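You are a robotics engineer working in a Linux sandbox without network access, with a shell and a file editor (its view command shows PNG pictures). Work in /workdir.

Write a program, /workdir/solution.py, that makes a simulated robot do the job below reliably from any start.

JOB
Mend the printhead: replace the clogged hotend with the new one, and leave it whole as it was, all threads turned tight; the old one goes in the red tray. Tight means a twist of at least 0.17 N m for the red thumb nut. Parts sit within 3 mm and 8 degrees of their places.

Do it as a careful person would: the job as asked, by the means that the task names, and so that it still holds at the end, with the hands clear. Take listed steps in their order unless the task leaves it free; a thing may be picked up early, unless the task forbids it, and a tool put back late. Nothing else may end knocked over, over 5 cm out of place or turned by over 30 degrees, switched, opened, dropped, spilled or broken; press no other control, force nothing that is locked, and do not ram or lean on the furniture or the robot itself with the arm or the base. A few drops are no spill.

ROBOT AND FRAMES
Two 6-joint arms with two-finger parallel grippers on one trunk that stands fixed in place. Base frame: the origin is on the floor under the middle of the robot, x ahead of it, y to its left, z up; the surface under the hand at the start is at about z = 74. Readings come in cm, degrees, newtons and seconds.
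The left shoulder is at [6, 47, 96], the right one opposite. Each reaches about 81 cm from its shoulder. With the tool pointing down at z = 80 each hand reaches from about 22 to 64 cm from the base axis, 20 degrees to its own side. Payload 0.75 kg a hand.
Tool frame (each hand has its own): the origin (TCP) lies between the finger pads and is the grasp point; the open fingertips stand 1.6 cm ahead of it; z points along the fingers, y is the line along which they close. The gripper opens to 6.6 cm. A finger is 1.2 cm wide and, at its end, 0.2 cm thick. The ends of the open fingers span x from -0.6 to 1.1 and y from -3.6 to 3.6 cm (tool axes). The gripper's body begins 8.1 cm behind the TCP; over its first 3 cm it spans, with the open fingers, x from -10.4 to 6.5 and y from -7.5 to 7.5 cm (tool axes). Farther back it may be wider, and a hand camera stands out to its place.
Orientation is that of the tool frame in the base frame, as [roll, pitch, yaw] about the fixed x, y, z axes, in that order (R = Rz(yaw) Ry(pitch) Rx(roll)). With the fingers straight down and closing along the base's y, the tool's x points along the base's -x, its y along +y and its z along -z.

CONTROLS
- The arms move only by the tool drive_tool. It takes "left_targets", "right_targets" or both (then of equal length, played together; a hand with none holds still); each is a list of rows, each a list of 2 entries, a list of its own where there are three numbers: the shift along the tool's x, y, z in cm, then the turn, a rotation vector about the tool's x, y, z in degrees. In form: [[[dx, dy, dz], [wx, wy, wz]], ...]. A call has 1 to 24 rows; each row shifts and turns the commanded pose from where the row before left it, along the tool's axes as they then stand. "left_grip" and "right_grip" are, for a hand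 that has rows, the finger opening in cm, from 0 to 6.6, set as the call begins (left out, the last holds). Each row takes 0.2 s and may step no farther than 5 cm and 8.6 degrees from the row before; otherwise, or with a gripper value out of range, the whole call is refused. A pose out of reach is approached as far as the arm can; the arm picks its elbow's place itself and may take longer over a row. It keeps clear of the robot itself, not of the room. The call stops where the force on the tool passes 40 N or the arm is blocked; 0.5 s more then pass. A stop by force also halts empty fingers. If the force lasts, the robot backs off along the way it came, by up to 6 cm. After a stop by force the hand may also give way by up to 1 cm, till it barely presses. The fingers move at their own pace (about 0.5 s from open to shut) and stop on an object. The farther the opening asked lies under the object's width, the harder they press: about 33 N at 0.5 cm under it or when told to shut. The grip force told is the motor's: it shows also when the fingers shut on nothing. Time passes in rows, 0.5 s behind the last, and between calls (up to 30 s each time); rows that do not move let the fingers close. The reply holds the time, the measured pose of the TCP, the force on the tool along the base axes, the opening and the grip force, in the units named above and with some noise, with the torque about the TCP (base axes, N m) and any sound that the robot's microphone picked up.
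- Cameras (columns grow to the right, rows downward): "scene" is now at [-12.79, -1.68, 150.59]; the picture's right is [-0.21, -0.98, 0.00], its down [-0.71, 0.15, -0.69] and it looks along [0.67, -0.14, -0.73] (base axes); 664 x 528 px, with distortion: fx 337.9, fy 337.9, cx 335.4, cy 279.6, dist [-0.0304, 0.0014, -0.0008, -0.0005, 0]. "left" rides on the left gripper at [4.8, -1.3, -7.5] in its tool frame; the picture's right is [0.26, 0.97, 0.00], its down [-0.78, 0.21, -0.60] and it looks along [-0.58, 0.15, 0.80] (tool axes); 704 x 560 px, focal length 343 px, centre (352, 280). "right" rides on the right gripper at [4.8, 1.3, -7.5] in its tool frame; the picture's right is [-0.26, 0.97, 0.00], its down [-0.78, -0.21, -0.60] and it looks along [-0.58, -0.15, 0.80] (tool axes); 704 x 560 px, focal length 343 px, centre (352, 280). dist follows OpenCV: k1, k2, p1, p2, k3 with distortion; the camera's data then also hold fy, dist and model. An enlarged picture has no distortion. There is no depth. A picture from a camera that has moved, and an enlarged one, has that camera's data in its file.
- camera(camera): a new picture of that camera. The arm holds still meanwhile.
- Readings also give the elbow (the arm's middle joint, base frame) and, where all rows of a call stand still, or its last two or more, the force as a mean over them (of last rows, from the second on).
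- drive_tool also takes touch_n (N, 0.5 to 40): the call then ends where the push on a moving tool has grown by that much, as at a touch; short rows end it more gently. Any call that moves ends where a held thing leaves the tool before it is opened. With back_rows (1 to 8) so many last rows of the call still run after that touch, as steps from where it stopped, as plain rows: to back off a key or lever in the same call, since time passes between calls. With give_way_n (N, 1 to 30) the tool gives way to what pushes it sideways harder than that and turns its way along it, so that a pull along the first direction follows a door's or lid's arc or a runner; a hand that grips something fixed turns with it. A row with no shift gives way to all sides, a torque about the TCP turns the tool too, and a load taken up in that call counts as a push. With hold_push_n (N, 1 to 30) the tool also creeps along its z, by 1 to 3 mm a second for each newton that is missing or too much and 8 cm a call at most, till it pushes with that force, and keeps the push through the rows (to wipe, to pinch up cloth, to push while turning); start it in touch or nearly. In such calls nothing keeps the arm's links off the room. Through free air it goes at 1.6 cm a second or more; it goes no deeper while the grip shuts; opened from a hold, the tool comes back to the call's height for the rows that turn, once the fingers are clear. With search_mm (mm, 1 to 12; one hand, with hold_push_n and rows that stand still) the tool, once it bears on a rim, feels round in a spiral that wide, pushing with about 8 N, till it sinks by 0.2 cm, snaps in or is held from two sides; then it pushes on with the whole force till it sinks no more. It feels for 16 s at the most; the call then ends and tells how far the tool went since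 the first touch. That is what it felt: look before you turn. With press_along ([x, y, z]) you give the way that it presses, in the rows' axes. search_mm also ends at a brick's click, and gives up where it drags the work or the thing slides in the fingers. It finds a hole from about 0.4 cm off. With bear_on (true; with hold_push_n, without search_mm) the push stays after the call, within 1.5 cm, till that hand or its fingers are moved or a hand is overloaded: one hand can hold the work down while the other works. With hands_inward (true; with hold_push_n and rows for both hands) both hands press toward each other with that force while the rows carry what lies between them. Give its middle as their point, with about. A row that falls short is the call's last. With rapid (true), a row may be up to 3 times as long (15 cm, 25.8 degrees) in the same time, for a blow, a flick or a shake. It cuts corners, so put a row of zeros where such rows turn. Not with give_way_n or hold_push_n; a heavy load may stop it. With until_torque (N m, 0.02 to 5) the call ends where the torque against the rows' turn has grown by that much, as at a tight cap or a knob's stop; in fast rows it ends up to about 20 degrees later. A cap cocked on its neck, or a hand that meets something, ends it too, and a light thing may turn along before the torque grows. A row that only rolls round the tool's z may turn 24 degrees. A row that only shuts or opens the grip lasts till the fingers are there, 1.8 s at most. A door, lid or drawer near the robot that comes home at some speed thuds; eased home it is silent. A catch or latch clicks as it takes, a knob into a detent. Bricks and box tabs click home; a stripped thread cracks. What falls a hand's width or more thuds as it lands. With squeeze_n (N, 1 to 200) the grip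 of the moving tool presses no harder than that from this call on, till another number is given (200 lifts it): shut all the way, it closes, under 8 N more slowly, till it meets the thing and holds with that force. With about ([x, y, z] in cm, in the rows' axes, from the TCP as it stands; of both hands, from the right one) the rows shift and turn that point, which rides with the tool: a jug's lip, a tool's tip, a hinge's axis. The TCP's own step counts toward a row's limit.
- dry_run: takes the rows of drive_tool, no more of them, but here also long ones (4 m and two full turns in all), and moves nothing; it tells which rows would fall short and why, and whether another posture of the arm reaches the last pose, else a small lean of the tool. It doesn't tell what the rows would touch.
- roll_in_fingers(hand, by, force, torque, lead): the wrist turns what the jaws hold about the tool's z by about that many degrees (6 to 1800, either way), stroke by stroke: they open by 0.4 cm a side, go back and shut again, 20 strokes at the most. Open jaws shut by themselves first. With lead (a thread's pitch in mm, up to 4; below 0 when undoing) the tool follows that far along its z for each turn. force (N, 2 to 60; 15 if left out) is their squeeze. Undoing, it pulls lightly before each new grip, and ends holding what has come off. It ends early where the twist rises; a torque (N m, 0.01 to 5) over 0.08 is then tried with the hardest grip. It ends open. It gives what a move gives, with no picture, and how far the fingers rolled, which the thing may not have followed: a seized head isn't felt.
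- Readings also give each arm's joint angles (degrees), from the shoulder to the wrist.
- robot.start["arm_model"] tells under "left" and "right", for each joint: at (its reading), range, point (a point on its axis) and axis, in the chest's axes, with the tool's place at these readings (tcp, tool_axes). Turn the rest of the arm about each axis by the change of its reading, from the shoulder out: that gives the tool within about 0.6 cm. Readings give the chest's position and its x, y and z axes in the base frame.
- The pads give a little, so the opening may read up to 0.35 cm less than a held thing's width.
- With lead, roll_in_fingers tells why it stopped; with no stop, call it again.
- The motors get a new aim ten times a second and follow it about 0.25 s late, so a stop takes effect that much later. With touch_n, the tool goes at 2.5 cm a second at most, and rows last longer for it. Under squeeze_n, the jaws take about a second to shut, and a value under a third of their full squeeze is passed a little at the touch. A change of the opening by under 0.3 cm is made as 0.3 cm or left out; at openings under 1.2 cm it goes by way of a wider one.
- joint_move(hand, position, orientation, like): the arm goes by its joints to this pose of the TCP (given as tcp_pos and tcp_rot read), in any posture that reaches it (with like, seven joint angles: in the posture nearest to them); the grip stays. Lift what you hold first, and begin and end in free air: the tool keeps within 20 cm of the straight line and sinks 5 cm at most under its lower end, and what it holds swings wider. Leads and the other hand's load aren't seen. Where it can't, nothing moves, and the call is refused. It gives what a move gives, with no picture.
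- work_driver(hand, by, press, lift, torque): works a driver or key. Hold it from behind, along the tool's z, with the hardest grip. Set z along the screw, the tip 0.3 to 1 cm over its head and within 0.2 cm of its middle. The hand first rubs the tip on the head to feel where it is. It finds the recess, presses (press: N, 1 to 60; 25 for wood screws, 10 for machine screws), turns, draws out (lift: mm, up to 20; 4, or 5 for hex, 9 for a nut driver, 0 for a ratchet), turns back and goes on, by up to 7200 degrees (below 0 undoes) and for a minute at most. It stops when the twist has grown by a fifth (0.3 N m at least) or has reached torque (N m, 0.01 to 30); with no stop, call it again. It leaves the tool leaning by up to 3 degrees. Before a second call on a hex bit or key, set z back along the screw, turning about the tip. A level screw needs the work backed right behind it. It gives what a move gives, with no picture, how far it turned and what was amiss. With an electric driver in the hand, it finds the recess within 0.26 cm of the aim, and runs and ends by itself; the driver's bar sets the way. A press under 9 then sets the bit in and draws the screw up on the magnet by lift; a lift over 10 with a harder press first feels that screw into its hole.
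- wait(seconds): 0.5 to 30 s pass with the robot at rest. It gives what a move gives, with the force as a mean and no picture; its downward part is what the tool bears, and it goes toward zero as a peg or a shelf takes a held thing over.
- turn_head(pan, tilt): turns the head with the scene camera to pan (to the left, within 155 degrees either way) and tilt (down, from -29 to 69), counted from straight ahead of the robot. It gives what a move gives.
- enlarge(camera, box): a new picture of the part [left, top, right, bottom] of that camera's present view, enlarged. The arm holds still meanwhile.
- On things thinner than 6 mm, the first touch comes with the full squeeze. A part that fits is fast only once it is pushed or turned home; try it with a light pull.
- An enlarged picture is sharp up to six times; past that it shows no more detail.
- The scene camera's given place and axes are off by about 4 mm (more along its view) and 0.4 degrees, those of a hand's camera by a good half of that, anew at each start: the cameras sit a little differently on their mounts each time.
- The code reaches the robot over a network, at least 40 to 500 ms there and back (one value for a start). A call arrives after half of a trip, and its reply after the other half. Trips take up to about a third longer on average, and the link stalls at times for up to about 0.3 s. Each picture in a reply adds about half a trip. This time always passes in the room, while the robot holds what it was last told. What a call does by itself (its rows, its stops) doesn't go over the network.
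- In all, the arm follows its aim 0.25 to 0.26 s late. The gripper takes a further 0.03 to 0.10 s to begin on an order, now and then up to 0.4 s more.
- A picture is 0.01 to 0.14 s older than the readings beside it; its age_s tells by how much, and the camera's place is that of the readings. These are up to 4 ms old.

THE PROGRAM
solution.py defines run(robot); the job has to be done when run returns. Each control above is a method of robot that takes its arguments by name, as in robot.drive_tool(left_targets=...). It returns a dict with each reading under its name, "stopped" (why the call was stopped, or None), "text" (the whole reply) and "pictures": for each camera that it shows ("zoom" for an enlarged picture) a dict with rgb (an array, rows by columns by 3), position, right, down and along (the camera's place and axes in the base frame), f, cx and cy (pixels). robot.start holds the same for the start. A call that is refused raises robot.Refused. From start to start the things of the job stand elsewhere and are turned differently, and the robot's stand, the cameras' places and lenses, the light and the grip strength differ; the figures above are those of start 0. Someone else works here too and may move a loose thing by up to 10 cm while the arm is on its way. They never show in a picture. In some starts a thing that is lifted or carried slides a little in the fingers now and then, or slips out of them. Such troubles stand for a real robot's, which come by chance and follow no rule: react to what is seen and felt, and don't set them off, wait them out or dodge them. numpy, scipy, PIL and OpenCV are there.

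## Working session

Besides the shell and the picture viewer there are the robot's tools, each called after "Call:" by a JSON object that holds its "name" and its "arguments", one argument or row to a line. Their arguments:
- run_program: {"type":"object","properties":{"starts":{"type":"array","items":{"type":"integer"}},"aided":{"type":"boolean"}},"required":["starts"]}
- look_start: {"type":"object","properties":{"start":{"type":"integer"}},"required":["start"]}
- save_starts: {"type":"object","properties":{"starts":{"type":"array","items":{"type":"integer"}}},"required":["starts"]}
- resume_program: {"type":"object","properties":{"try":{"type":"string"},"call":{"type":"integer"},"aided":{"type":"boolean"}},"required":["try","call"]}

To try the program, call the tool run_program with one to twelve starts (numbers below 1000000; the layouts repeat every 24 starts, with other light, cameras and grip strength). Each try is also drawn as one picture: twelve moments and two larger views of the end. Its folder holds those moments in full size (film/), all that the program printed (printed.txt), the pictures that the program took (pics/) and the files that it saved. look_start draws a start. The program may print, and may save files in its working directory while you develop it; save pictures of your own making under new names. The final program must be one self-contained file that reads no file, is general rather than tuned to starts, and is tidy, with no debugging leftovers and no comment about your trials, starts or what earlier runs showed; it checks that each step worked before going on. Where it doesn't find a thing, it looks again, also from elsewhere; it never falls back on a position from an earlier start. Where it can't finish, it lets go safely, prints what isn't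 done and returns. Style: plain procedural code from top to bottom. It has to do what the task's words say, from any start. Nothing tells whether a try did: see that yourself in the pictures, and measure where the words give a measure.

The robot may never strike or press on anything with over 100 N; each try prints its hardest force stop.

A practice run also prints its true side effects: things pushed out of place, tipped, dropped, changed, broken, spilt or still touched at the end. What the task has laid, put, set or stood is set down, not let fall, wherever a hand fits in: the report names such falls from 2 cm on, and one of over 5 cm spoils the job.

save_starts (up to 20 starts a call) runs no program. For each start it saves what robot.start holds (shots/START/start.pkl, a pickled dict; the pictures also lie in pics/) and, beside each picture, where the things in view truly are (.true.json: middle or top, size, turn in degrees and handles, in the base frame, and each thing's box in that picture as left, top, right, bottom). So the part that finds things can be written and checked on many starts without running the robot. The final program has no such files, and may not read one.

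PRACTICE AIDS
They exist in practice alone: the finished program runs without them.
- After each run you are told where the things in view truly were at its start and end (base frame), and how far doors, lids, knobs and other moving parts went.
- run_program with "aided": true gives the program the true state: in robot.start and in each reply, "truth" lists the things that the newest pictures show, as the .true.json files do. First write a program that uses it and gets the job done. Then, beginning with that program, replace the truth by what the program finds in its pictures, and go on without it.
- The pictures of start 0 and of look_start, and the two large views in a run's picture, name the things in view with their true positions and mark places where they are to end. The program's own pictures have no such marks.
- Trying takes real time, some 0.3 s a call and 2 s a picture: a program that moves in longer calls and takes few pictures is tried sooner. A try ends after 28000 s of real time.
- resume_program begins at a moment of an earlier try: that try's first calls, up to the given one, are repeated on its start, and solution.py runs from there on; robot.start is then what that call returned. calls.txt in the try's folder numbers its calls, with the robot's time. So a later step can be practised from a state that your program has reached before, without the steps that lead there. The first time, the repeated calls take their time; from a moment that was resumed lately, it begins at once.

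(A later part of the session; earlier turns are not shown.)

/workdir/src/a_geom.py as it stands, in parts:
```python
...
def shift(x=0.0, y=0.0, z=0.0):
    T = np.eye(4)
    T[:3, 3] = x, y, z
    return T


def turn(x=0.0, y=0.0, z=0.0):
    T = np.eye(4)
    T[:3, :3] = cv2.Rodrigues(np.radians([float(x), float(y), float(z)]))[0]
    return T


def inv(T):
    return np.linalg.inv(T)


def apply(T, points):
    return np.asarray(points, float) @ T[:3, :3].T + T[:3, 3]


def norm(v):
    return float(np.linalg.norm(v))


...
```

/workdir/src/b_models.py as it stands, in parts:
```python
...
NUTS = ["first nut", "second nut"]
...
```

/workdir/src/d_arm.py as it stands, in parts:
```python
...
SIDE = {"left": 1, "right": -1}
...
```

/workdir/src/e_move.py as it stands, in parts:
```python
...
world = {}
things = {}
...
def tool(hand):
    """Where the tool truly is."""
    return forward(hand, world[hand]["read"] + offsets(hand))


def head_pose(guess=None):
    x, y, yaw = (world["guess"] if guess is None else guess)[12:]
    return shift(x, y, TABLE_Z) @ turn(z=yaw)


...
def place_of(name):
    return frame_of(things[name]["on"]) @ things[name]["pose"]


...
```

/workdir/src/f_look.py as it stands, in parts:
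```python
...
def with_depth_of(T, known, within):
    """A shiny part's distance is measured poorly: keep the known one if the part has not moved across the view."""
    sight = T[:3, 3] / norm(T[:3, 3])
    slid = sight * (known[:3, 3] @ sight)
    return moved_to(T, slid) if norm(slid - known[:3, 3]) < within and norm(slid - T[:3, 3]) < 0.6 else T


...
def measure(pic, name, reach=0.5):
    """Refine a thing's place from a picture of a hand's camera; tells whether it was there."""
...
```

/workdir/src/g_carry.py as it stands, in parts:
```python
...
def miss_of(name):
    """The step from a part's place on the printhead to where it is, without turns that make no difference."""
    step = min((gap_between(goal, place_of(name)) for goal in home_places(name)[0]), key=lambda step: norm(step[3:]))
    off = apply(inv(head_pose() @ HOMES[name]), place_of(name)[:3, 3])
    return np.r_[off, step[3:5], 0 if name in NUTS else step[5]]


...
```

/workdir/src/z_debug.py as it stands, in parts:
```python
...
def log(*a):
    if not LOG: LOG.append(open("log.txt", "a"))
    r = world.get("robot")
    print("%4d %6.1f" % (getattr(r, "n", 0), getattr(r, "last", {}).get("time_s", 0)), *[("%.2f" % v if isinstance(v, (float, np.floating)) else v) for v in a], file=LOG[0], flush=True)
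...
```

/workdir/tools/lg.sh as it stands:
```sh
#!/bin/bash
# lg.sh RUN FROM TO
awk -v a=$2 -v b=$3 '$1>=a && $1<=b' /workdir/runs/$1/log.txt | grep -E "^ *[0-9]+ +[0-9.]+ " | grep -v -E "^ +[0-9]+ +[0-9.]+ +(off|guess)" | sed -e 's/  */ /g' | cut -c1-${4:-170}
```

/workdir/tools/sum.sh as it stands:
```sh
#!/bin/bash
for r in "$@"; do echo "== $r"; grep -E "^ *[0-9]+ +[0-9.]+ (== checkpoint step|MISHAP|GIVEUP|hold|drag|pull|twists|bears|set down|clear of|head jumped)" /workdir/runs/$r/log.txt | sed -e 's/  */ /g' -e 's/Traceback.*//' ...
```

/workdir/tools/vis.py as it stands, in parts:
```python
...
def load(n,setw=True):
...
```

```bash
cd /workdir; tools/sum.sh 024_start3* | grep -v -E "step[1-3] |clear of|pull 0\.[6-9]|pull 1" | cut -c1-110
```

```text
== 024_start3*
/workdir/runs/024_start30/log.txt: 23 35.4 drag left 3.00 lean 0.00 by [-3. 3. 0.] clear 5.99 3.40 2.19
/workdir/runs/024_start30/log.txt: 91 142.6 set down at [ 0.07 -0.04 -0.07]
/workdir/runs/024_start30/log.txt: 94 145.2  step4 cpu 6 take off the first nut
/workdir/runs/024_start30/log.txt: 150 240.9 set down at [-0.01 -0.2 -0.12]
/workdir/runs/024_start30/log.txt: 153 243.5  step5 cpu 9 take off the second nut
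/workdir/runs/024_start30/log.txt: 153 243.5 hold cover left 3.47 2.58 lean 0.00 0.00 [41.5 33. 76.55] tilt 0.
/workdir/runs/024_start30/log.txt: 172 265.9 set down at [ 0.45 -0.1 0.74]
/workdir/runs/024_start30/log.txt: 175 268.5  step6 cpu 10 take off the cover
/workdir/runs/024_start30/log.txt: 179 275.1 hold old hotend left 2.10 5.46 lean 0.00 0.00 [29. 5.5 75.09] til
/workdir/runs/024_start30/log.txt: 198 302.6 set down at [ 0.03 0. -0.12]
/workdir/runs/024_start30/log.txt: 201 305.0 hold old hotend right 2.10 2.89 lean 10.92 12.02 [ 47.77 -18.1 75
/workdir/runs/024_start30/log.txt: 226 335.8 set down at [0.11 0.12 0.07]
/workdir/runs/024_start30/log.txt: 229 338.4  step7 cpu 16 put the old hotend in the tray
/workdir/runs/024_start30/log.txt: 233 346.6 hold new hotend left 2.10 1.60 lean 0.20 13.92 [41.15 7.68 77.4 ]
/workdir/runs/024_start30/log.txt: 268 385.1  step8 cpu 23 fit the new hotend
/workdir/runs/024_start30/log.txt: 268 385.1 hold cover left 3.47 0.06 lean 0.10 0.00 [40.99 7.8 78.4 ] tilt 0
/workdir/runs/024_start30/log.txt: 294 412.5  step9 cpu 25 fit the cover
/workdir/runs/024_start30/log.txt: 294 412.5 hold first nut left 2.25 0.41 lean 0.00 0.00 [44.4 9.89 80.55] ti
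/workdir/runs/024_start30/log.txt: 310 429.3 MISHAP the first nut has shifted in the fingers 
/workdir/runs/024_start30/log.txt: 317 440.2 set down at [ 0.04 -0.08 -0.02]
/workdir/runs/024_start30/log.txt: 320 442.8 hold first nut left 2.25 0.37 lean 0.00 0.00 [44.41 9.83 80.55] t
/workdir/runs/024_start30/log.txt: 335 460.3 MISHAP the first nut has shifted in the fingers 
/workdir/runs/024_start30/log.txt: 342 471.9 set down at [ 0.15 -0.03 -0.12]
/workdir/runs/024_start30/log.txt: 345 474.8 hold first nut left 2.25 0.37 lean 0.00 0.00 [44.38 9.8 80.55] ti
/workdir/runs/024_start30/log.txt: 373 502.9 bears at [0.01 0.04 0.5 0.23 0.32 0. ]
/workdir/runs/024_start30/log.txt: 375 507.6 pull 0.01
/workdir/runs/024_start30/log.txt: 380 514.4 head jumped [-0.12 -0.18 -0.03 -0.04 0.11 1.3 ]
/workdir/runs/024_start30/log.txt: 437 591.9 twists [-0.02 0. 0.17 0.3 ]
/workdir/runs/024_start30/log.txt: 440 594.4  step10 cpu 30 tighten the first nut
/workdir/runs/024_start30/log.txt: 440 594.4 hold second nut left 2.25 0.00 lean 0.00 0.00 [42.36 4.08 80.55] 
/workdir/runs/024_start30/log.txt: 462 618.2 bears at [-0.02 0.01 0.53 0.25 0.54 0. ]
/workdir/runs/024_start30/log.txt: 464 623.0 pull 0.48
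/workdir/runs/024_start30/log.txt: 471 632.0 head jumped [ 0.44 -0.07 -0.02 0.39 0.01 -1.54]
/workdir/runs/024_start30/log.txt: 515 700.6 twists [ 0. -0.02 0.05 0.3 ]
/workdir/runs/024_start30/log.txt: 518 703.2  step11 cpu 33 tighten the second nut
/workdir/runs/024_start30/log.txt: 518 703.2 drag left 3.00 lean 0.00 by [ 2.63 -2.68 0. ] clear 3.70 3.70 0.0
/workdir/runs/024_start30/log.txt: 531 716.9  step12 cpu 34 put the printhead back
/workdir/runs/024_start30/log.txt: 539 725.0  step13 cpu 34 check the tray
/workdir/runs/024_start31/log.txt: 70 136.3 set down at [ 0.07 0.09 -0.3 ]
/workdir/runs/024_start31/log.txt: 73 139.2  step4 cpu 6 take off the first nut
/workdir/runs/024_start31/log.txt: 102 197.0 head jumped [ 0.18 -0.02 0.05 0.22 -0.19 1.61]
/workdir/runs/024_start31/log.txt: 126 242.6 set down at [ 0.17 -0.02 -0.26]
/workdir/runs/024_start31/log.txt: 129 245.8  step5 cpu 8 take off the second nut
/workdir/runs/024_start31/log.txt: 129 245.8 hold cover left 3.47 3.89 lean 0.00 0.00 [29. 8. 76.55] tilt 0.00
/workdir/runs/024_start31/log.txt: 147 269.4 set down at [ 0.21 -0.09 0.04]
/workdir/runs/024_start31/log.txt: 150 272.4  step6 cpu 9 take off the cover
/workdir/runs/024_start31/log.txt: 154 280.9 hold old hotend left 2.10 3.59 lean 12.02 12.02 [37.61 -6.31 75.4
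/workdir/runs/024_start31/log.txt: 174 311.8 MISHAP the old hotend cannot be put in place as it is held 
/workdir/runs/024_start31/log.txt: 185 334.1 set down at [ 0.14 -0.24 -0.03]
/workdir/runs/024_start31/log.txt: 188 337.1 hold old hotend left 2.10 3.07 lean 9.00 12.18 [38.77 -5.82 75.49
/workdir/runs/024_start31/log.txt: 210 369.4 set down at [ 0.24 -0.18 0.03]
/workdir/runs/024_start31/log.txt: 213 372.3  step7 cpu 20 put the old hotend in the tray
/workdir/runs/024_start31/log.txt: 216 379.2 hold new hotend left 2.10 1.21 lean 5.65 9.00 [40.81 10.55 77.4 ]
/workdir/runs/024_start31/log.txt: 245 417.4  step8 cpu 23 fit the new hotend
/workdir/runs/024_start31/log.txt: 245 417.4 hold cover left 3.47 0.39 lean 0.25 0.00 [40.65 10.52 78.4 ] tilt
/workdir/runs/024_start31/log.txt: 271 449.2  step9 cpu 25 fit the cover
/workdir/runs/024_start31/log.txt: 271 449.2 hold first nut left 2.25 0.00 lean 0.00 0.00 [41.71 14.38 80.55] 
/workdir/runs/024_start31/log.txt: 278 456.3 MISHAP the first nut is not where it was 
/workdir/runs/024_start31/log.txt: 281 461.2 hold first nut left 2.25 25.43 lean 36.16 42.00 [56.5 20.5 75.15]
/workdir/runs/024_start31/log.txt: 302 491.1 set down at [ 0.09 -0.06 -0.15]
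/workdir/runs/024_start31/log.txt: 305 494.1 hold first nut left 2.25 0.23 lean 0.00 0.00 [41.71 14.38 80.55] 
/workdir/runs/024_start31/log.txt: 331 527.3 bears at [-0. 0.02 0.49 -0.03 -0.04 0. ]
/workdir/runs/024_start31/log.txt: 333 533.3 pull 0.23
/workdir/runs/024_start31/log.txt: 334 535.1 pull 0.34
/workdir/runs/024_start31/log.txt: 339 543.0 head jumped [-0.35 -0.21 -0.01 0.02 0.1 2.41]
/workdir/runs/024_start31/log.txt: 394 630.3 twists [ 0. -0.01 0.23 0.31]
/workdir/runs/024_start31/log.txt: 397 633.2  step10 cpu 30 tighten the first nut
/workdir/runs/024_start31/log.txt: 397 633.2 hold second nut left 2.25 0.12 lean 0.00 0.00 [43.91 8.99 80.55] 
/workdir/runs/024_start31/log.txt: 419 662.5 bears at [ 0.08 -0.01 0.6 0.05 0.51 0. ]
/workdir/runs/024_start31/log.txt: 421 668.5 pull 0.15
/workdir/runs/024_start31/log.txt: 422 670.3 pull 0.38
/workdir/runs/024_start31/log.txt: 469 754.5 twists [ 0.02 -0.02 0.24 0.3 ]
/workdir/runs/024_start31/log.txt: 472 757.3  step11 cpu 33 tighten the second nut
/workdir/runs/024_start31/log.txt: 472 757.3  step12 cpu 33 put the printhead back
/workdir/runs/024_start31/log.txt: 480 766.6  step13 cpu 33 check the tray
/workdir/runs/024_start33/log.txt: 23 36.1 drag left 3.00 lean 0.00 by [-2. 1. 0.] clear 1.75 1.75 1.23
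/workdir/runs/024_start33/log.txt: 86 148.6 set down at [ 0.02 -0.05 -0.18]
/workdir/runs/024_start33/log.txt: 89 152.1  step4 cpu 7 take off the first nut
/workdir/runs/024_start33/log.txt: 141 251.8 set down at [ 0.24 -0.16 0.48]
/workdir/runs/024_start33/log.txt: 144 255.3  step5 cpu 10 take off the second nut
/workdir/runs/024_start33/log.txt: 144 255.3 hold cover left 3.47 3.05 lean 0.00 0.00 [44. 40.5 76.55] tilt 0.
/workdir/runs/024_start33/log.txt: 162 279.1 set down at [ 0.46 -0.03 0.55]
/workdir/runs/024_start33/log.txt: 165 282.6  step6 cpu 11 take off the cover
/workdir/runs/024_start33/log.txt: 169 290.0 hold old hotend left 2.10 6.32 lean 8.00 8.00 [39. -2. 75.09] til
/workdir/runs/024_start33/log.txt: 188 318.5 set down at [ 0.06 -0.11 0.01]
/workdir/runs/024_start33/log.txt: 191 322.1 hold old hotend right 2.10 2.91 lean 10.13 12.02 [52.33 -9.54 75.
/workdir/runs/024_start33/log.txt: 213 355.3 set down at [0.17 0.2 0.01]
/workdir/runs/024_start33/log.txt: 216 358.0  step7 cpu 17 put the old hotend in the tray
/workdir/runs/024_start33/log.txt: 220 366.6 hold new hotend left 2.10 0.72 lean 4.14 9.00 [44.13 10. 77.4 ] t
/workdir/runs/024_start33/log.txt: 258 412.1  step8 cpu 23 fit the new hotend
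/workdir/runs/024_start33/log.txt: 258 412.1 hold cover left 3.47 0.01 lean 0.06 0.00 [43.95 10.13 78.4 ] tilt
/workdir/runs/024_start33/log.txt: 286 443.8  step9 cpu 25 fit the cover
/workdir/runs/024_start33/log.txt: 286 443.8 hold first nut left 2.25 0.00 lean 0.00 0.00 [47.7 11.53 80.55] t
/workdir/runs/024_start33/log.txt: 312 470.8 bears at [ 0. -0.01 0.43 0.13 0.02 0. ]
/workdir/runs/024_start33/log.txt: 314 475.6 pull -0.01
/workdir/runs/024_start33/log.txt: 319 482.4 head jumped [-0.1 -0.14 -0.01 0.01 -0.02 1.63]
/workdir/runs/024_start33/log.txt: 375 563.1 twists [0.04 0. 0.2 0.32]
/workdir/runs/024_start33/log.txt: 378 565.8  step10 cpu 28 tighten the first nut
/workdir/runs/024_start33/log.txt: 378 565.8 hold second nut left 2.25 0.01 lean 0.00 0.00 [44.64 6.28 80.55] 
/workdir/runs/024_start33/log.txt: 400 592.2 bears at [ 0.02 -0.02 0.6 0.13 0.16 0. ]
/workdir/runs/024_start33/log.txt: 402 597.0 pull 0.13
/workdir/runs/024_start33/log.txt: 403 598.6 pull 0.31
/workdir/runs/024_start33/log.txt: 408 605.8 head jumped [ 0.16 -0.34 -0.06 -0.16 0.62 -2.85]
/workdir/runs/024_start33/log.txt: 462 687.0 twists [0.02 0.03 0.22 0.34]
/workdir/runs/024_start33/log.txt: 465 689.7  step11 cpu 31 tighten the second nut
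/workdir/runs/024_start33/log.txt: 465 689.7 drag left 3.00 lean 0.00 by [ 1.43 -1.31 0. ] clear 3.70 2.25 0.1
/workdir/runs/024_start33/log.txt: 478 704.9  step12 cpu 33 put the printhead back
/workdir/runs/024_start33/log.txt: 486 714.0  step13 cpu 33 check the tray
/workdir/runs/024_start35/log.txt: 73 123.7 set down at [ 0.33 -0.08 0.45]
/workdir/runs/024_start35/log.txt: 76 126.5  step4 cpu 6 take off the first nut
/workdir/runs/024_start35/log.txt: 113 193.0 head jumped [-0.1 -0.13 0.02 0.28 -0.33 -1.32]
/workdir/runs/024_start35/log.txt: 133 224.2 set down at [-0. -0.11 -0.19]
/workdir/runs/024_start35/log.txt: 136 226.8  step5 cpu 8 take off the second nut
/workdir/runs/024_start35/log.txt: 136 226.8 hold cover left 3.47 3.21 lean 0.00 0.00 [49. 38. 76.55] tilt 0.0
/workdir/runs/024_start35/log.txt: 154 248.2 set down at [ 0.22 -0.16 0.66]
/workdir/runs/024_start35/log.txt: 157 250.8  step6 cpu 9 take off the cover
/workdir/runs/024_start35/log.txt: 161 257.9 hold old hotend right 2.10 9.89 lean 25.54 25.54 [ 44.12 -11.2 75
/workdir/runs/024_start35/log.txt: 183 285.1 set down at [ 0.07 -0.08 -0.11]
/workdir/runs/024_start35/log.txt: 186 287.6  step7 cpu 12 put the old hotend in the tray
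/workdir/runs/024_start35/log.txt: 190 298.3 hold new hotend left 2.10 1.08 lean 9.02 6.86 [39.58 8.98 77.4 ] 
/workdir/runs/024_start35/log.txt: 232 345.6  step8 cpu 18 fit the new hotend
/workdir/runs/024_start35/log.txt: 232 345.6 hold cover left 3.47 0.25 lean 0.50 0.00 [39.39 9.01 78.4 ] tilt 
/workdir/runs/024_start35/log.txt: 259 376.0  step9 cpu 20 fit the cover
/workdir/runs/024_start35/log.txt: 259 376.0 hold first nut left 2.25 0.00 lean 0.00 0.00 [41.24 12.54 80.55] 
/workdir/runs/024_start35/log.txt: 279 399.3 bears at [ 0.04 -0.01 0.6 0.47 -0.14 0. ]
/workdir/runs/024_start35/log.txt: 281 404.9 pull 0.07
/workdir/runs/024_start35/log.txt: 286 411.6 head jumped [-0.17 -0.24 -0.01 0.03 0.04 1.9 ]
/workdir/runs/024_start35/log.txt: 343 489.6 twists [-0.02 0.03 0.24 0.35]
/workdir/runs/024_start35/log.txt: 346 492.2  step10 cpu 23 tighten the first nut
/workdir/runs/024_start35/log.txt: 346 492.2 hold second nut left 2.25 0.00 lean 0.00 0.00 [42.23 6.7 80.55] t
/workdir/runs/024_start35/log.txt: 367 515.5 bears at [0.13 0.07 0.59 0.04 0.08 0. ]
/workdir/runs/024_start35/log.txt: 369 520.7 pull 0.09
/workdir/runs/024_start35/log.txt: 414 594.9 twists [ 0.01 -0.01 0.12 0.36]
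/workdir/runs/024_start35/log.txt: 417 597.5  step11 cpu 26 tighten the second nut
/workdir/runs/024_start35/log.txt: 417 597.5  step12 cpu 26 put the printhead back
/workdir/runs/024_start35/log.txt: 425 605.6  step13 cpu 27 check the tray
/workdir/runs/024_start36/log.txt: 79 134.0 set down at [ 0.03 -0.08 -0.14]
/workdir/runs/024_start36/log.txt: 82 136.7  step4 cpu 6 take off the first nut
/workdir/runs/024_start36/log.txt: 139 237.8 set down at [ 0.2 -0.12 0.51]
/workdir/runs/024_start36/log.txt: 142 240.5  step5 cpu 8 take off the second nut
/workdir/runs/024_start36/log.txt: 142 240.5 hold cover left 3.47 3.13 lean 0.00 0.00 [44. 43. 76.55] tilt 0.0
/workdir/runs/024_start36/log.txt: 160 264.4 set down at [0.27 0.05 0.55]
/workdir/runs/024_start36/log.txt: 163 266.9  step6 cpu 9 take off the cover
/workdir/runs/024_start36/log.txt: 167 274.7 hold old hotend left 2.10 7.58 lean 8.00 8.00 [39. -2. 75.09] til
/workdir/runs/024_start36/log.txt: 188 304.7 set down at [ 0.3 -0.19 -0.07]
/workdir/runs/024_start36/log.txt: 191 307.4 hold old hotend right 2.10 4.45 lean 0.40 0.07 [41.5 -7. 75.09] t
/workdir/runs/024_start36/log.txt: 211 339.1 set down at [ 0.07 0.13 -0. ]
/workdir/runs/024_start36/log.txt: 214 341.8 hold old hotend right 2.10 2.23 lean 8.00 9.45 [ 54.33 -10.11 75.
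/workdir/runs/024_start36/log.txt: 236 364.2 set down at [-0.02 0.16 -0.02]
/workdir/runs/024_start36/log.txt: 239 366.6  step7 cpu 20 put the old hotend in the tray
/workdir/runs/024_start36/log.txt: 243 375.5 hold new hotend left 2.10 0.81 lean 9.04 5.35 [44.61 11.61 77.4 ]
/workdir/runs/024_start36/log.txt: 275 411.3  step8 cpu 25 fit the new hotend
/workdir/runs/024_start36/log.txt: 275 411.3 hold cover left 3.47 0.01 lean 0.09 0.00 [44.5 11.69 78.4 ] tilt 
/workdir/runs/024_start36/log.txt: 305 444.4  step9 cpu 26 fit the cover
/workdir/runs/024_start36/log.txt: 305 444.4 hold first nut left 2.25 0.99 lean 0.00 0.00 [48.41 12.45 80.55] 
/workdir/runs/024_start36/log.txt: 322 463.8 MISHAP the first nut has shifted in the fingers 
/workdir/runs/024_start36/log.txt: 329 475.9 set down at [ 0.03 -0.11 -0.28]
/workdir/runs/024_start36/log.txt: 332 478.6 hold first nut left 2.25 0.81 lean 0.00 0.00 [48.47 12.39 80.55] 
/workdir/runs/024_start36/log.txt: 352 500.7 MISHAP the first nut has shifted in the fingers 
/workdir/runs/024_start36/log.txt: 359 512.5 set down at [ 0.04 -0.06 -0.16]
/workdir/runs/024_start36/log.txt: 362 515.0 hold first nut left 2.25 0.85 lean 0.00 0.00 [48.48 12.39 80.55] 
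/workdir/runs/024_start36/log.txt: 387 543.1 bears at [-0.02 -0.06 0.53 0.23 -0.3 0. ]
/workdir/runs/024_start36/log.txt: 389 548.0 pull 0.14
/workdir/runs/024_start36/log.txt: 390 549.7 pull 0.31
/workdir/runs/024_start36/log.txt: 395 556.9 head jumped [-0.17 -0.31 -0.01 0.03 -0.05 2.57]
/workdir/runs/024_start36/log.txt: 455 641.6 twists [0.02 0.02 0.21 0.34]
/workdir/runs/024_start36/log.txt: 458 645.1  step10 cpu 31 tighten the first nut
/workdir/runs/024_start36/log.txt: 458 645.1 hold second nut left 2.25 0.01 lean 0.00 0.00 [44.41 8.04 80.55] 
/workdir/runs/024_start36/log.txt: 485 675.8 bears at [ 0.03 0. 0.68 0.02 -0.17 0. ]
/workdir/runs/024_start36/log.txt: 487 681.0 pull 0.07
/workdir/runs/024_start36/log.txt: 492 687.9 head jumped [ 0.09 -0.21 -0.02 -0.14 0.65 -1.66]
/workdir/runs/024_start36/log.txt: 553 773.5 twists [0.02 0.01 0.15 0.34]
/workdir/runs/024_start36/log.txt: 556 777.0  step11 cpu 34 tighten the second nut
/workdir/runs/024_start36/log.txt: 556 777.0  step12 cpu 34 put the printhead back
/workdir/runs/024_start36/log.txt: 564 785.6  step13 cpu 35 check the tray
```

```bash
cd /workdir && sed -i 's/grep -E "^ \*\[0-9\]+ +\[0-9.\]+ (== check/grep -h -E "^ *[0-9]+ +[0-9.]+ (== check/' tools/sum.sh; cat > tools/sum.sh <<'EOF'
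#!/bin/bash
# only the unusual: sum.sh RUNGLOB...
for d in $(cd /workdir/runs; ls -d $@); do echo "== $d: $(grep -E '== checkpoint step' /workdir/runs/$d/log.txt | awk '{printf "%s ",$1}')"
grep -h -E "^ *[0-9]+ +[0-9.]+ (MISHAP|GIVEUP|twists)" /workdir/runs/$d/log.txt | sed -e 's/  */ /g' -e 's/Traceback.*//' | cut -c1-120; done
EOF
F='s/spin/s/;s/Tz.*gap/gap/'; tools/lg.sh 024_start30 296 310 170 | grep -v -E "\[p[0-9]|measure printhead" | sed -e "$F"; echo;  tools/lg.sh 024_start30 321 335 170 | grep -v -E "\[p[0-9]|measure printhead" | sed -e "$F"; echo; tools/lg.sh 024_start36 307 322 170 | grep -v -E "\[p[0-9]|measure printhead" | sed -e "$F"; echo; tools/lg.sh 024_start31 271 279 170 | sed -e "$F"
```

```text
 296 415.6 l 7 {'left_grip': 6.6} pos [54.24 15.4 83.96] s 4 F [-11.0, 8.2, -0.5] gap 6.59 0N 
 297 416.3 l 1 {'left_grip': 6.6} pos [53.89 15.06 83.08] s 4 F [2.3, -1.2, 2.9] gap 6.59 0N 
 298 416.3 measure first nut table 0.97 innov [-0.03 0.27 0.11 0. 0. 0. ] [54.01 15.6 75.38]
 299 417.4 l 1 {'left_grip': 3.25} pos [53.97 15.62 80.03] s 4 F [2.6, -0.3, 1.0] gap 4.80 0N 
 300 417.4 measure first nut table 1.00 innov [-0. 0.06 -0. 0. 0. -0. ] [54.01 15.65 75.38]
 301 418.4 l 1 pos [54.06 15.59 79.35] s 4 F [-10.8, 6.8, 1.5] gap 3.20 0N 
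 302 420.0 l 5 pos [53.94 15.6 77.39] s 4 F [0.1, -0.1, 2.5] gap 3.20 0N 
 303 421.2 l 1 {'squeeze_n': 22, 'left_grip': 0.0} pos [53.8 15.59 77.12] s 4 F [-7.1, 5.4, 3.3] gap 2.22 19N 
 304 422.4 l 3 pos [53.68 15.65 77.59] s 4 F [0.5, -0.9, -4.9] gap 2.22 20N 
 305 424.0 l 5 pos [53.6 15.67 79.88] s 4 F [10.8, -7.2, -5.0] gap 2.22 20N 
 306 424.0 measure first nut left 0.84 innov [ 0.01 -0.2 -0.28 -0. -0. 0. ] [53.86 15.54 77.96]
 307 425.7 l 4 pos [53.65 15.69 85.17] s 4 F [0.7, -1.5, -5.3] gap 2.22 20N 
 308 427.2 l 5 pos [44.25 9.77 85.89] s 4 F [9.8, -11.2, -2.3] gap 2.22 20N 
 309 429.3 l 7 pos [44.35 9.79 85.84] s 163 F [7.4, -8.3, -2.9] gap 2.22 20N 
 310 429.3 measure first nut left 0.87 innov [-0.02 0.01 0.02 0. -0. -0. ] ('home', [-0.02, -0.26, 3.26, 0.23, -0.3, -103.28])
 310 429.3 MISHAP the first nut has shifted in the fingers Traceback (most recent call last):

 321 444.2 l 3 pos [54.25 15.03 83.6 ] s 64 F [2.0, -1.3, -4.7] gap 3.24 0N 
 322 447.0 l 10 {'left_grip': 6.6} pos [54.16 15.25 83.42] s 5 F [-0.5, 0.4, 1.6] gap 6.59 0N 
 323 447.0 measure first nut table 0.93 innov [-0.05 0.09 -0.02 -0. 0. -0. ] [53.91 15.38 75.39]
 324 448.4 l 3 {'left_grip': 3.25} pos [53.73 15.41 80.09] s 4 F [2.9, -2.5, 2.0] gap 3.82 0N 
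 325 448.4 measure first nut table 1.00 innov [-0.02 0.06 -0.07 -0. 0. -0. ] [53.89 15.45 75.32]
 326 449.4 l 1 pos [54.03 15.36 79.6 ] s 4 F [-4.2, 3.9, 2.4] gap 3.20 0N 
 327 451.0 l 5 pos [53.82 15.45 77.22] s 4 F [1.6, -1.1, 2.8] gap 3.20 0N 
 328 452.4 l 1 {'squeeze_n': 22, 'left_grip': 0.0} pos [53.67 15.48 76.91] s 4 F [0.3, -1.0, 3.0] gap 2.18 20N 
 329 453.6 l 3 pos [53.39 15.65 77.59] s 4 F [0.2, -1.5, -5.2] gap 2.18 20N 
 330 455.1 l 5 pos [53.61 15.64 79.75] s 4 F [0.7, -0.7, -5.6] gap 2.18 20N 
 331 455.1 measure first nut left 0.89 innov [ 0.15 -0.18 -0.29 0. -0. 0. ] [53.99 15.4 77.88]
 332 456.7 l 4 pos [53.75 15.61 84.97] s 4 F [0.5, -0.5, -3.4] gap 2.18 19N 
 333 458.3 l 5 pos [44.42 9.72 85.94] s 4 F [8.3, -7.4, -2.0] gap 2.15 18N 
 334 460.3 l 7 pos [44.25 9.93 86.02] s 163 F [9.7, -9.3, -2.3] gap 2.15 18N 
 335 460.3 measure first nut left 0.92 innov [ 0.12 -0.08 0.02 -0. 0. -0. ] ('home', [-0.47, -0.58, 3.59, 0.23, 0.32, -103.37])
 335 460.3 MISHAP the first nut has shifted in the fingers Traceback (most recent call last):

 307 447.5 l 6 {'left_grip': 6.6} pos [56.73 17.7 83.82] s 3 F [-12.3, 7.2, -1.1] gap 6.59 0N 
 308 448.3 l 1 {'left_grip': 6.6} pos [56.45 17.61 82.76] s 3 F [15.7, -9.8, -3.1] gap 6.59 0N 
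 309 448.3 measure first nut table 0.98 innov [0.08 0.15 0.06 0. 0. 0. ] [56.65 17.89 75.34]
 310 450.0 l 1 {'left_grip': 3.25} pos [56.64 17.89 80.26] s 3 F [0.5, -0.4, 2.7] gap 3.29 0N 
 311 450.0 measure first nut table 1.00 innov [ 0.01 0.01 -0.07 0. 0. 0. ] [56.66 17.9 75.26]
 312 451.1 l 1 pos [56.77 17.83 79.32] s 3 F [-12.3, 7.1, 1.4] gap 3.29 0N 
 313 452.8 l 5 pos [56.75 17.84 77.32] s 3 F [0.8, -1.6, 2.3] gap 3.29 0N 
 314 453.7 l 1 pos [56.56 17.96 76.89] s 3 F [3.2, -0.9, 1.9] gap 3.29 0N 
 315 455.1 l 1 {'squeeze_n': 22, 'left_grip': 0.0} pos [56.47 17.97 76.64] s 3 F [2.1, -2.3, 2.0] gap 2.20 19N 
 316 456.4 l 3 pos [56.34 18.03 77.59] s 3 F [1.8, -0.6, -4.6] gap 2.20 19N 
 317 458.1 l 5 pos [56.36 18.02 79.73] s 3 F [0.2, -0.5, -4.9] gap 2.20 19N 
 318 458.1 measure first nut left 0.81 innov [ 0.24 -0.1 -0.39 0. -0. 0. ] [56.8 17.83 77.97]
 319 460.1 l 4 pos [56.47 18.14 84.83] s 3 F [0.5, -0.7, -3.9] gap 2.20 19N 
 320 461.8 l 5 pos [48.16 12.22 85.84] s 3 F [11.8, -8.8, -1.2] gap 2.20 20N 
 321 463.8 l 7 pos [48.05 12.36 85.96] s 162 F [7.6, -6.2, -1.6] gap 2.20 19N 
 322 463.8 measure first nut left 0.95 innov [-0.04 -0.01 0.04 0. -0. 0. ] ('home', [0.15, -0.71, 3.68, -0.13, 0.39, -79.66])
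 322 463.8 MISHAP the first nut has shifted in the fingers Traceback (most recent call last):

 271 449.2 [p065]
 271 449.2 measure printhead printhead 0.99 innov [-0.01 0.05 0.06 0.1 -0.09 0.01] [41.76 10.99 74.06]
 271 449.2 measure cover printhead 0.94 innov [ 0. 0. -0.05 0.71 0.1 -0.05] ('home', [0.08, 0.05, -0.03, 1.02, -0.16, -0.07])
 271 449.2 == checkpoint step9 cpu 25 fit the cover
 271 449.2 hold first nut left 2.25 0.00 lean 0.00 0.00 [41.71 14.38 80.55] tilt 0.00 0.00
 272 450.8 l 1 pos [40.47 10.54 83.97] s 72 F [0.3, -0.5, -4.7] gap 4.44 0N 
 273 453.8 l 11 {'left_grip': 6.6} pos [51.41 17.94 84.15] s 3 F [-8.9, 4.4, 0.1] gap 6.59 0N 
 274 454.8 l 1 {'left_grip': 6.6} pos [51.54 18.01 82.85] s 4 F [1.4, -0.6, 2.7] gap 6.59 0N 
 275 454.8 [p066]
 275 454.8 measure first nut table 0.99 innov [0.04 0.17 0.15 0. 0. 0. ] [51.56 18.22 75.22]
 276 456.3 l 1 {'left_grip': 3.25} pos [51.32 18.21 80.06] s 4 F [0.6, -0.9, 2.3] gap 4.81 0N 
 277 456.3 [p067]
 277 456.3 measure first nut table 0.00 innov [-0. -0. 0. -0. -0. -0.] [51.56 18.22 75.22]
 278 456.3 [p068]
 278 456.3 measure first nut table 0.80 innov [ 0. 0.01 0. -0. -0. -0. ] [56.9 14.86 75.07]
 278 456.3 MISHAP the first nut is not where it was Traceback (most recent call last):
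 279 458.5 l 1 pos [51.31 18.22 79.94] s 4 F [0.2, -0.2, -0.9] gap 3.22 0N 
```

```bash
cd /workdir && cat > /tmp/d5.py <<'EOF'
exec(open('/workdir/tools/vis.py').read())
def log(*a): pass
def debug_measure(*a): pass
rows=[]
for r in sorted(glob.glob('/workdir/runs/02[134]_*')):
    first={}
    for f in sorted(glob.glob(r+'/p*.pkl'))[45:125]:
        d=pickle.load(open(f,'rb'))
        held=[n for n in NUTS if d['things'][n]['on'] in SIDE]
        if not held: first={}; continue
        d,pic=load(f); n=held[0]; h=things[n]['on']
        first.setdefault(n,things[n]['pose'].copy())
        tr={t['name']:t for t in d['truth'] if 'centre' in t}
        if pic['f']>800 or 'printhead' not in tr or norm(miss_of(n)[:2])>1.5 or miss_of(n)[2]<0.9: continue
        measure(pic,'printhead'); measure(pic,n)
        H=shift(*tr['printhead']['centre'][:2],74)@turn(z=tr['printhead']['yaw'])
        nuts=[apply(head_pose()@inv(H),np.array(t['centre'])) for t in d['truth'] if t['name']=='red thumb nut' and 'centre' in t]
        true=apply(inv(tool(h)),min(nuts,key=lambda p:norm(p-place_of(n)[:3,3])))
        E=inv(world[h]['mount'])
        kept=world[h]['mount']@with_depth_of(E@things[n]['pose'],E@first[n],0.3)
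        rows.append(np.r_[true,things[n]['pose'][:3,3]-true,kept[:3,3]-true,first[n][:3,3]-true])
        print(r[-7:],f[-8:-4],h[0],rows[-1])
rows=np.array(rows); print(np.median(rows,0)); print(rows.std(0))
EOF
python3 /tmp/d5.py | tail -45
```

```text
start21 p090 l [-0.04 -0.04  1.9  -0.01  0.05  0.09  0.09  0.02 -0.09  0.09  0.06 -0.1 ]
start26 p065 l [-0.06 -0.02  1.91 -0.11  0.04  0.19  0.08 -0.   -0.17 -0.04  0.13 -0.25]
start26 p066 l [-0.09 -0.14  1.93 -0.1   0.15  0.19  0.1   0.11 -0.19 -0.01  0.25 -0.27]
start26 p067 l [-0.07 -0.06  1.93 -0.12  0.07  0.19  0.08  0.03 -0.19 -0.03  0.17 -0.27]
start26 p078 l [ 0.1  -0.13  1.78  0.    0.14  0.16  0.08  0.12  0.01 -0.02  0.06 -0.04]
start26 p079 l [ 0.15 -0.11  1.81 -0.03  0.1   0.06  0.02  0.09 -0.03 -0.07  0.04 -0.07]
start26 p080 l [ 0.12 -0.1   1.86 -0.02  0.1   0.04  0.04  0.09 -0.08 -0.05  0.03 -0.11]
start28 p066 l [-0.19 -0.03  1.59 -0.06  0.05  0.2   0.1   0.01 -0.06  0.05  0.04 -0.1 ]
start28 p072 l [-0.   -0.03  1.61 -0.04  0.03  0.11  0.02  0.01  0.01 -0.1   0.08 -0.06]
start28 p073 l [ 0.08 -0.07  1.61 -0.12  0.07  0.13 -0.06  0.06  0.02 -0.18  0.12 -0.06]
start28 p074 l [-0.02 -0.05  1.59 -0.04  0.05  0.17  0.03  0.04  0.04 -0.08  0.1  -0.04]
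start29 p086 l [ 0.09 -0.05  1.86 -0.04  0.05  0.06  0.03  0.03 -0.07 -0.03  0.09 -0.1 ]
start29 p087 l [ 0.07 -0.07  1.87 -0.03  0.06  0.06  0.04  0.04 -0.08 -0.02  0.1  -0.12]
start29 p098 l [ 0.04  0.01  1.81 -0.03 -0.01  0.09  0.04 -0.02 -0.04 -0.01 -0.02 -0.07]
start29 p099 l [ 0.08  0.07  1.82 -0.01 -0.09 -0.05 -0.01 -0.09 -0.05 -0.05 -0.07 -0.08]
start30 p071 l [-0.22 -0.05  1.91 -0.03  0.05  0.09  0.09  0.02 -0.13  0.07  0.22 -0.17]
start30 p077 l [-0.51 -0.09  1.72 -0.08  0.08  0.15  0.13  0.04 -0.2   0.29  0.17 -0.12]
start30 p083 l [ 0.15 -0.05  2.17  0.04  0.05  0.1   0.13  0.03 -0.08  0.07  0.01 -0.1 ]
start30 p084 l [ 0.11 -0.05  2.17  0.07  0.04  0.11  0.16  0.01 -0.08  0.11  0.01 -0.11]
start30 p095 l [-0.   -0.08  2.14  0.04  0.06  0.14  0.14  0.04 -0.06  0.09  0.06 -0.09]
start30 p096 l [ 0.01 -0.1   2.12  0.03  0.08  0.15  0.13  0.06 -0.05  0.08  0.09 -0.08]
start30 p097 l [ 0.14  0.15  1.91 -0.08 -0.13  0.5   0.06 -0.17  0.19 -0.05 -0.17  0.13]
start31 p077 l [-0.19  0.02  1.31  0.   -0.02  0.19  0.09 -0.04  0.04  0.14 -0.09  0.08]
start31 p078 l [-0.13  0.03  1.29 -0.03 -0.02  0.18  0.04 -0.04  0.06  0.07 -0.1   0.09]
start31 p079 l [-0.16  0.02  1.31  0.01 -0.01  0.16  0.08 -0.03  0.06  0.11 -0.08  0.08]
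start31 p090 l [-0.01 -0.    1.64 -0.06  0.01  0.14  0.02 -0.01  0.01 -0.04  0.03 -0.03]
start31 p091 l [ 0.01 -0.05  1.7  -0.08  0.07  0.04 -0.03  0.06 -0.06 -0.06  0.08 -0.08]
start33 p073 l [-0.01 -0.03  1.7   0.08  0.   -0.01  0.04  0.01  0.06 -0.05  0.07  0.  ]
start33 p074 l [-0.01 -0.04  1.87 -0.04  0.02  0.15  0.08 -0.01 -0.09 -0.04  0.08 -0.17]
start33 p075 l [ 0.06 -0.03  1.84 -0.13  0.03  0.21  0.01 -0.01 -0.06 -0.11  0.07 -0.13]
start33 p086 l [ 0.06 -0.07  1.89  0.04  0.04 -0.03  0.05  0.04 -0.04 -0.02  0.01 -0.07]
start33 p087 l [ 0.08 -0.    1.86 -0.03 -0.01  0.08  0.02 -0.02 -0.01 -0.04 -0.06 -0.03]
start35 p064 l [-0.09 -0.05  1.74  0.03  0.03  0.09  0.12  0.   -0.08  0.09  0.01 -0.1 ]
start35 p065 l [-0.13 -0.    1.8   0.02 -0.01  0.1   0.15 -0.05 -0.15  0.13 -0.03 -0.16]
start35 p076 l [-0.08 -0.16  1.55 -0.03  0.15  0.11 -0.04  0.15  0.13  0.08  0.17  0.19]
start35 p077 l [-0.14 -0.08  1.57  0.04  0.06  0.06  0.01  0.06  0.11  0.14  0.1   0.18]
start36 p075 l [-0.33 -0.04  1.56 -0.1   0.08  0.17  0.1   0.02 -0.18  0.13  0.07 -0.17]
start36 p081 l [-0.09 -0.03  1.85 -0.2   0.06  0.22 -0.05  0.02 -0.06 -0.05  0.21 -0.09]
start36 p087 l [ 0.18 -0.05  1.91 -0.06  0.04  0.05 -0.02  0.03 -0.03 -0.1   0.2  -0.1 ]
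start36 p088 l [ 0.21 -0.05  1.91 -0.1   0.04  0.1  -0.04  0.03 -0.03 -0.13  0.2  -0.1 ]
start36 p099 l [ 0.05 -0.06  1.81 -0.03  0.05 -0.   -0.    0.04 -0.05 -0.07  0.07 -0.09]
start36 p100 l [ 0.07 -0.05  1.79 -0.06  0.02  0.   -0.04  0.02 -0.05 -0.09  0.05 -0.08]
start36 p101 l [ 0.04 -0.01  1.81 -0.03 -0.02 -0.03 -0.02 -0.02 -0.06 -0.07  0.02 -0.09]
[-0.01 -0.04  1.84 -0.03  0.04  0.1   0.04  0.02 -0.05 -0.03  0.05 -0.08]
[0.13 0.06 0.18 0.06 0.05 0.1  0.06 0.05 0.08 0.09 0.09 0.09]
```

```bash
cd /workdir && cat > tools/creep.py <<'EOF'
import re,sys,glob,numpy as np
np.set_printoptions(precision=2,suppress=True)
for g in sys.argv[1:]:
  for f in sorted(glob.glob('/workdir/runs/%s/log.txt'%g)):
    hist=[];out=[]
    for l in open(f):
        m=re.match(r' *(\d+) +[\d.]+ +([lr]) (\d+) (.*?)pos \[(.*?)\]',l)
        if not m: continue
        p=np.array(m.group(5).split(),float); h=m.group(2)
        if "_grip': 0.0" in m.group(4) and m.group(3)=='1' and len(hist)>1:
            u=p[:2]-[6,47 if h=='l' else -47]; r=np.linalg.norm(u); u/=r
            out.append([r]+[v for q in (hist[-1],hist[-2]) for v in ((p-q)[:2]@u,(p-q)[:2]@[-u[1],u[0]],(p-q)[2])])
        hist.append(p)
    out=np.array(out); print(f.split('/')[-2],len(out),'median',np.median(out,0),'sd',out[:,1:4].std(0))
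EOF
python3 tools/creep.py '02[34]_*'
```

```text
023_start21 13 median [52.    0.01 -0.    0.    0.23  0.02 -0.12] sd [0.03 0.05 0.06]
023_start26 11 median [52.24  0.   -0.02 -0.01  0.05  0.   -1.54] sd [0.04 0.04 0.07]
023_start28 69 median [53.32 -0.02  0.   -0.05 -0.08  0.01 -2.23] sd [0.07 0.07 0.11]
023_start29 15 median [52.28 -0.   -0.   -0.04  0.05 -0.01 -1.93] sd [0.04 0.04 0.05]
024_start30 14 median [54.81  0.   -0.    0.01 -0.08 -0.02 -0.13] sd [0.09 0.05 0.12]
024_start31 11 median [50.03 -0.03 -0.   -0.11 -0.12 -0.04 -1.81] sd [0.04 0.04 0.1 ]
024_start33 13 median [54.76 -0.04 -0.01 -0.07 -0.1  -0.05 -2.05] sd [0.04 0.06 0.07]
024_start35 9 median [48.88 -0.01  0.02  0.    0.02 -0.02 -0.04] sd [0.05 0.07 0.08]
024_start36 14 median [54.28  0.01 -0.    0.    0.02 -0.06 -0.18] sd [0.07 0.03 0.08]
```

```bash
cd /workdir && cat > /tmp/d6.py <<'EOF'
import re,sys,glob,numpy as np
np.set_printoptions(precision=2,suppress=True)
out=[]
for f in sorted(glob.glob('/workdir/runs/02[134]_*/log.txt')):
    hist=[];off=None
    for l in open(f):
        m=re.match(r' *(\d+) +[\d.]+ +off \[(.*?)\]',l)
        if m: off=np.array(m.group(2).split(),float)
        m=re.match(r' *(\d+) +[\d.]+ +([lr]) (\d+) (.*?)pos \[(.*?)\].*F \[(.*?)\]',l)
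        if not m: continue
        p=np.array(m.group(5).split(),float); h=m.group(2); F=np.array(m.group(6).split(','),float)
        if "_grip': 0.0" in m.group(4) and m.group(3)=='1' and len(hist)>1:
            u=p[:2]-[6,47 if h=='l' else -47]; r=np.linalg.norm(u); u/=r
            q,n,F0=hist[-1]
            out.append([r,n,(p-q)[:2]@u,(p-q)[2],(q-hist[-2][0])[2],off[2],F0[2],F[2],p[2]])
        hist.append((p,int(m.group(3)),F))
out=np.array(out)
for name,s in (('long',out[:,1]>2),('short down',(out[:,1]<=2)&(out[:,4]<-0.05)),('short other',(out[:,1]<=2)&(out[:,4]>=-0.05))):
    print(name,s.sum(),'radial',np.percentile(out[s,2],[10,50,90]),'z',np.percentile(out[s,3],[10,50,90]))
s=out[:,1]>2; print(np.corrcoef(out[s].T)[3]); print(out[out[:,3]<-0.2])
EOF
python3 /tmp/d6.py
```

```text
long 103 radial [-0.09 -0.02  0.03] z [-0.24 -0.07 -0.01]
short down 38 radial [-0.09 -0.01  0.05] z [-0.07  0.    0.08]
short other 55 radial [-0.09  0.    0.09] z [-0.04  0.01  0.05]
[-0.17 -0.15  0.69  1.    0.24  0.17 -0.11 -0.08  0.32]
[[52.72  5.   -0.12 -0.26 -2.4   0.08  1.7   6.4  78.23]
 [51.33  5.   -0.15 -0.23 -2.14 -0.06  1.8   3.7  77.66]
 [51.46  5.   -0.03 -0.23 -2.34  0.08  2.8   1.5  81.19]
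 [54.03  5.   -0.06 -0.23 -2.08 -0.07  2.3   3.1  79.39]
 [57.98  5.   -0.08 -0.28 -2.8   0.05  2.1   6.9  76.61]
 [57.13  4.   -0.05 -0.27 -1.94 -0.09  2.3   7.   76.72]
 [55.61  5.   -0.13 -0.36 -2.29 -0.03  3.    1.5  76.47]
 [50.91  5.   -0.12 -0.23 -2.13 -0.05  3.1   2.7  76.63]
 [50.9   5.   -0.16 -0.31 -2.23 -0.11  2.1   2.   76.64]
 [53.88  4.   -0.1  -0.24 -2.06  0.01  3.2   1.9  76.55]
 [53.72  5.   -0.05 -0.25 -2.25 -0.04  1.7   7.5  76.59]
 [55.81  5.   -0.05 -0.25 -2.14 -0.11  3.4   8.   76.63]
 [50.99  5.    0.02 -0.21 -2.23  0.01  2.9   5.9  76.62]
 [53.12  5.   -0.08 -0.21 -2.15 -0.02  2.    2.6  76.64]
 [57.2   5.   -0.11 -0.27 -1.96 -0.19  2.5   3.3  77.12]
 [57.15  5.   -0.14 -0.31 -2.38 -0.08  2.8   3.   76.91]
 [56.82  5.   -0.08 -0.35 -2.36  0.08  2.8   3.9  76.4 ]
 [54.99  1.   -0.06 -0.23 -0.21  0.04 -1.7  -0.1  81.23]
 [54.76  4.   -0.04 -0.23 -1.82 -0.05  2.9   1.9  82.29]
 [58.22  1.   -0.08 -0.25 -0.43  0.2   1.9   2.   76.64]]
```

```bash
cd /workdir && F='s/spin/s/;s/Tz.*gap/gap/'; tools/lg.sh 024_start31 154 186 170 | grep -v -E "measure printhead" | sed -e "$F" | cut -c1-150; grep -A14 "cannot be put" runs/024_start31/log.txt | grep -E "line|in " | head
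```

```text
 154 280.9 [p037]
 154 280.9 measure tray table 0.67 innov [ 0.02 -0.06 -0.28 2.41 0.14 -0.03] [39.2 -8.6 73.72]
 154 280.9 hold old hotend left 2.10 3.59 lean 12.02 12.02 [37.61 -6.31 75.49] tilt 0.00 0.00
 155 284.6 r 9 pos [ 28.02 -42.08 102.56] s 11 F [4.9, 0.9, 1.1] gap 6.59 0N 
 156 288.1 l 14 {'left_grip': 6.6} pos [39.52 11.41 83.27] s 79 F [-5.2, 4.9, 1.6] gap 6.59 0N 
 157 288.1 [p038]
 157 288.1 measure old hotend printhead 0.81 innov [-0.02 -0. -0. 0.11 -0.15 -0.1 ] ('home', [-0.02, -0.0, -0.0, 0.11, -0.15, -0.1])
 158 290.3 l 1 {'left_grip': 3.1} pos [39.93 10.87 81.33] s 77 F [-1.6, 0.4, 2.2] gap 3.11 0N 
 159 290.3 [p039]
 159 290.3 measure old hotend printhead 0.82 innov [ 0.01 0. 0. 0.31 0.15 -0. ] ('home', [-0.01, -0.0, -0.0, 0.43, 0.0, -0.11])
 160 291.9 l 1 pos [40.16 10.86 80.69] s 79 F [0.1, -1.0, 2.7] gap 3.11 0N 
 161 293.6 l 5 pos [40.74 10.46 78.76] s 79 F [-3.0, 4.0, 1.5] gap 3.11 0N 
 162 294.6 l 1 pos [40.48 10.63 78.49] s 79 F [0.8, -1.7, 1.7] gap 3.11 0N 
 163 295.8 l 1 {'squeeze_n': 200, 'left_grip': 0.0} pos [40.42 10.69 78.38] s 79 F [-2.0, 1.5, 2.5] gap 2.04 33N 
 164 297.2 l 3 pos [40.44 10.75 79.34] s 79 F [-0.2, -0.7, -5.2] gap 2.04 33N 
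 165 298.9 l 5 pos [40.36 10.67 81.48] s 78 F [0.5, -0.6, -5.9] gap 2.04 34N 
 166 298.9 [p040]
 166 298.9 measure old hotend left 0.92 innov [-0.08 -0. -0.06 0.05 0.92 -1.78] ('home', [-0.13, -0.04, 3.04, 0.15, 1.03, -1.77])
 167 300.9 l 3 pos [40.4 10.71 83.81] s 78 F [0.5, -0.7, -5.3] gap 2.04 32N 
 168 303.2 l 8 pos [38.47 -5.82 83.34] s 54 F [-8.2, 11.2, -0.1] gap 2.04 32N 
 169 304.3 l 1 pos [38.59 -5.97 80.6 ] s 55 F [1.5, -2.0, 1.3] gap 2.04 33N 
 170 304.3 [p041]
 170 304.3 measure tray table 0.91 innov [ 0.33 0.01 -0.14 -0.16 0.61 -0.5 ] [39.08 -8.3 73.86]
 170 304.3 measure old hotend left 0.62 innov [ 0.21 -0.1 -0.48 -45.05 -3.45 -4.69] [38.75 -6.34 78.95]
 171 307.4 l 3 pos [38.61 -5.8 83.03] s 55 F [2.0, -1.9, -5.0] gap 2.04 33N 
 172 310.4 l 11 pos [38. -7.73 83.05] s 108 F [4.2, -11.4, -5.3] gap 2.04 33N 
 173 311.8 l 3 pos [38.02 -7.89 80.01] s 113 F [-3.5, 8.3, 2.3] gap 2.04 33N 
 174 311.8 [p042]
 174 311.8 measure old hotend left 0.61 innov [ 0.03 0.2 -0.17 -34.91 -3.97 -2.78] [39.46 -8.41 78.93]
 174 311.8 MISHAP the old hotend cannot be put in place as it is held Traceback (most recent call last):
 175 316.5 l 4 pos [37.96 -7.9 81.82] s 111 F [3.7, -11.0, -6.2] gap 2.04 33N 
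 176 317.9 l 3 pos [37.94 -7.83 84.93] s 107 F [3.2, -9.4, -6.0] gap 2.04 33N 
 177 320.9 l 11 pos [29.21 17.79 85.65] s 83 F [4.4, -6.4, -2.2] gap 2.04 33N 
 178 322.2 l 3 pos [28.76 18.25 81.98] s 83 F [0.9, -0.6, 3.0] gap 2.04 33N 
 179 322.2 [p043]
 179 322.2 measure old hotend left 0.64 innov [-0.16 -0.68 0.48 75.96 2.9 5.87] [29.15 18.5 80.8 ]
 180 326.4 l 3 pos [28.8 18.22 84.48] s 83 F [0.4, -0.3, -5.8] gap 2.04 33N 
 181 328.4 l 6 pos [28.37 18.23 84.34] s 67 F [3.0, -4.9, -2.5] gap 2.04 33N 
 182 329.8 l 3 pos [28.51 18.41 79.13] s 70 F [0.0, -0.7, 2.8] gap 2.04 33N 
 183 331.2 l 3 pos [28.36 18.29 77.46] s 73 F [1.5, -1.0, 3.0] gap 2.04 33N 
 184 332.8 l 4 pos [28.32 18.12 76.38] s 75 F [1.2, -0.1, 2.2] gap 2.04 33N 
 185 334.1 l 3 pos [28.47 17.91 76.1 ] s 76 F [-5.2, 6.1, 14.2] gap 2.04 34N 
 185 334.1 set down at [ 0.14 -0.24 -0.03]
 186 335.3 l 1 {'left_grip': 3.1} pos [28.46 17.84 75.97] s 77 F [-4.8, 5.6, 12.9] gap 3.15 1N 
 174  311.8 MISHAP the old hotend cannot be put in place as it is held Traceback (most recent call last):
  File "solution.py", line 1616, in persist
  File "solution.py", line 1305, in scrap
  File "solution.py", line 1189, in set_down
  File "solution.py", line 1123, in best_goal
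    raise Mishap(f"the {name} cannot be put in place as it is held")
<run_path>.Mishap: the old hotend cannot be put in place as it is held
 175  316.5   l 4  pos [37.96 -7.9  81.82] spin 111 F [3.7, -11.0, -6.2] Tz -0.20 gap 2.04 33N  
 176  317.9   l 3  pos [37.94 -7.83 84.93] spin 107 F [3.2, -9.4, -6.0] Tz -0.20 gap 2.04 33N  
 177  320.9   l 11  pos [29.21 17.79 85.65] spin 83 F [4.4, -6.4, -2.2] Tz -0.04 gap 2.04 33N  
```

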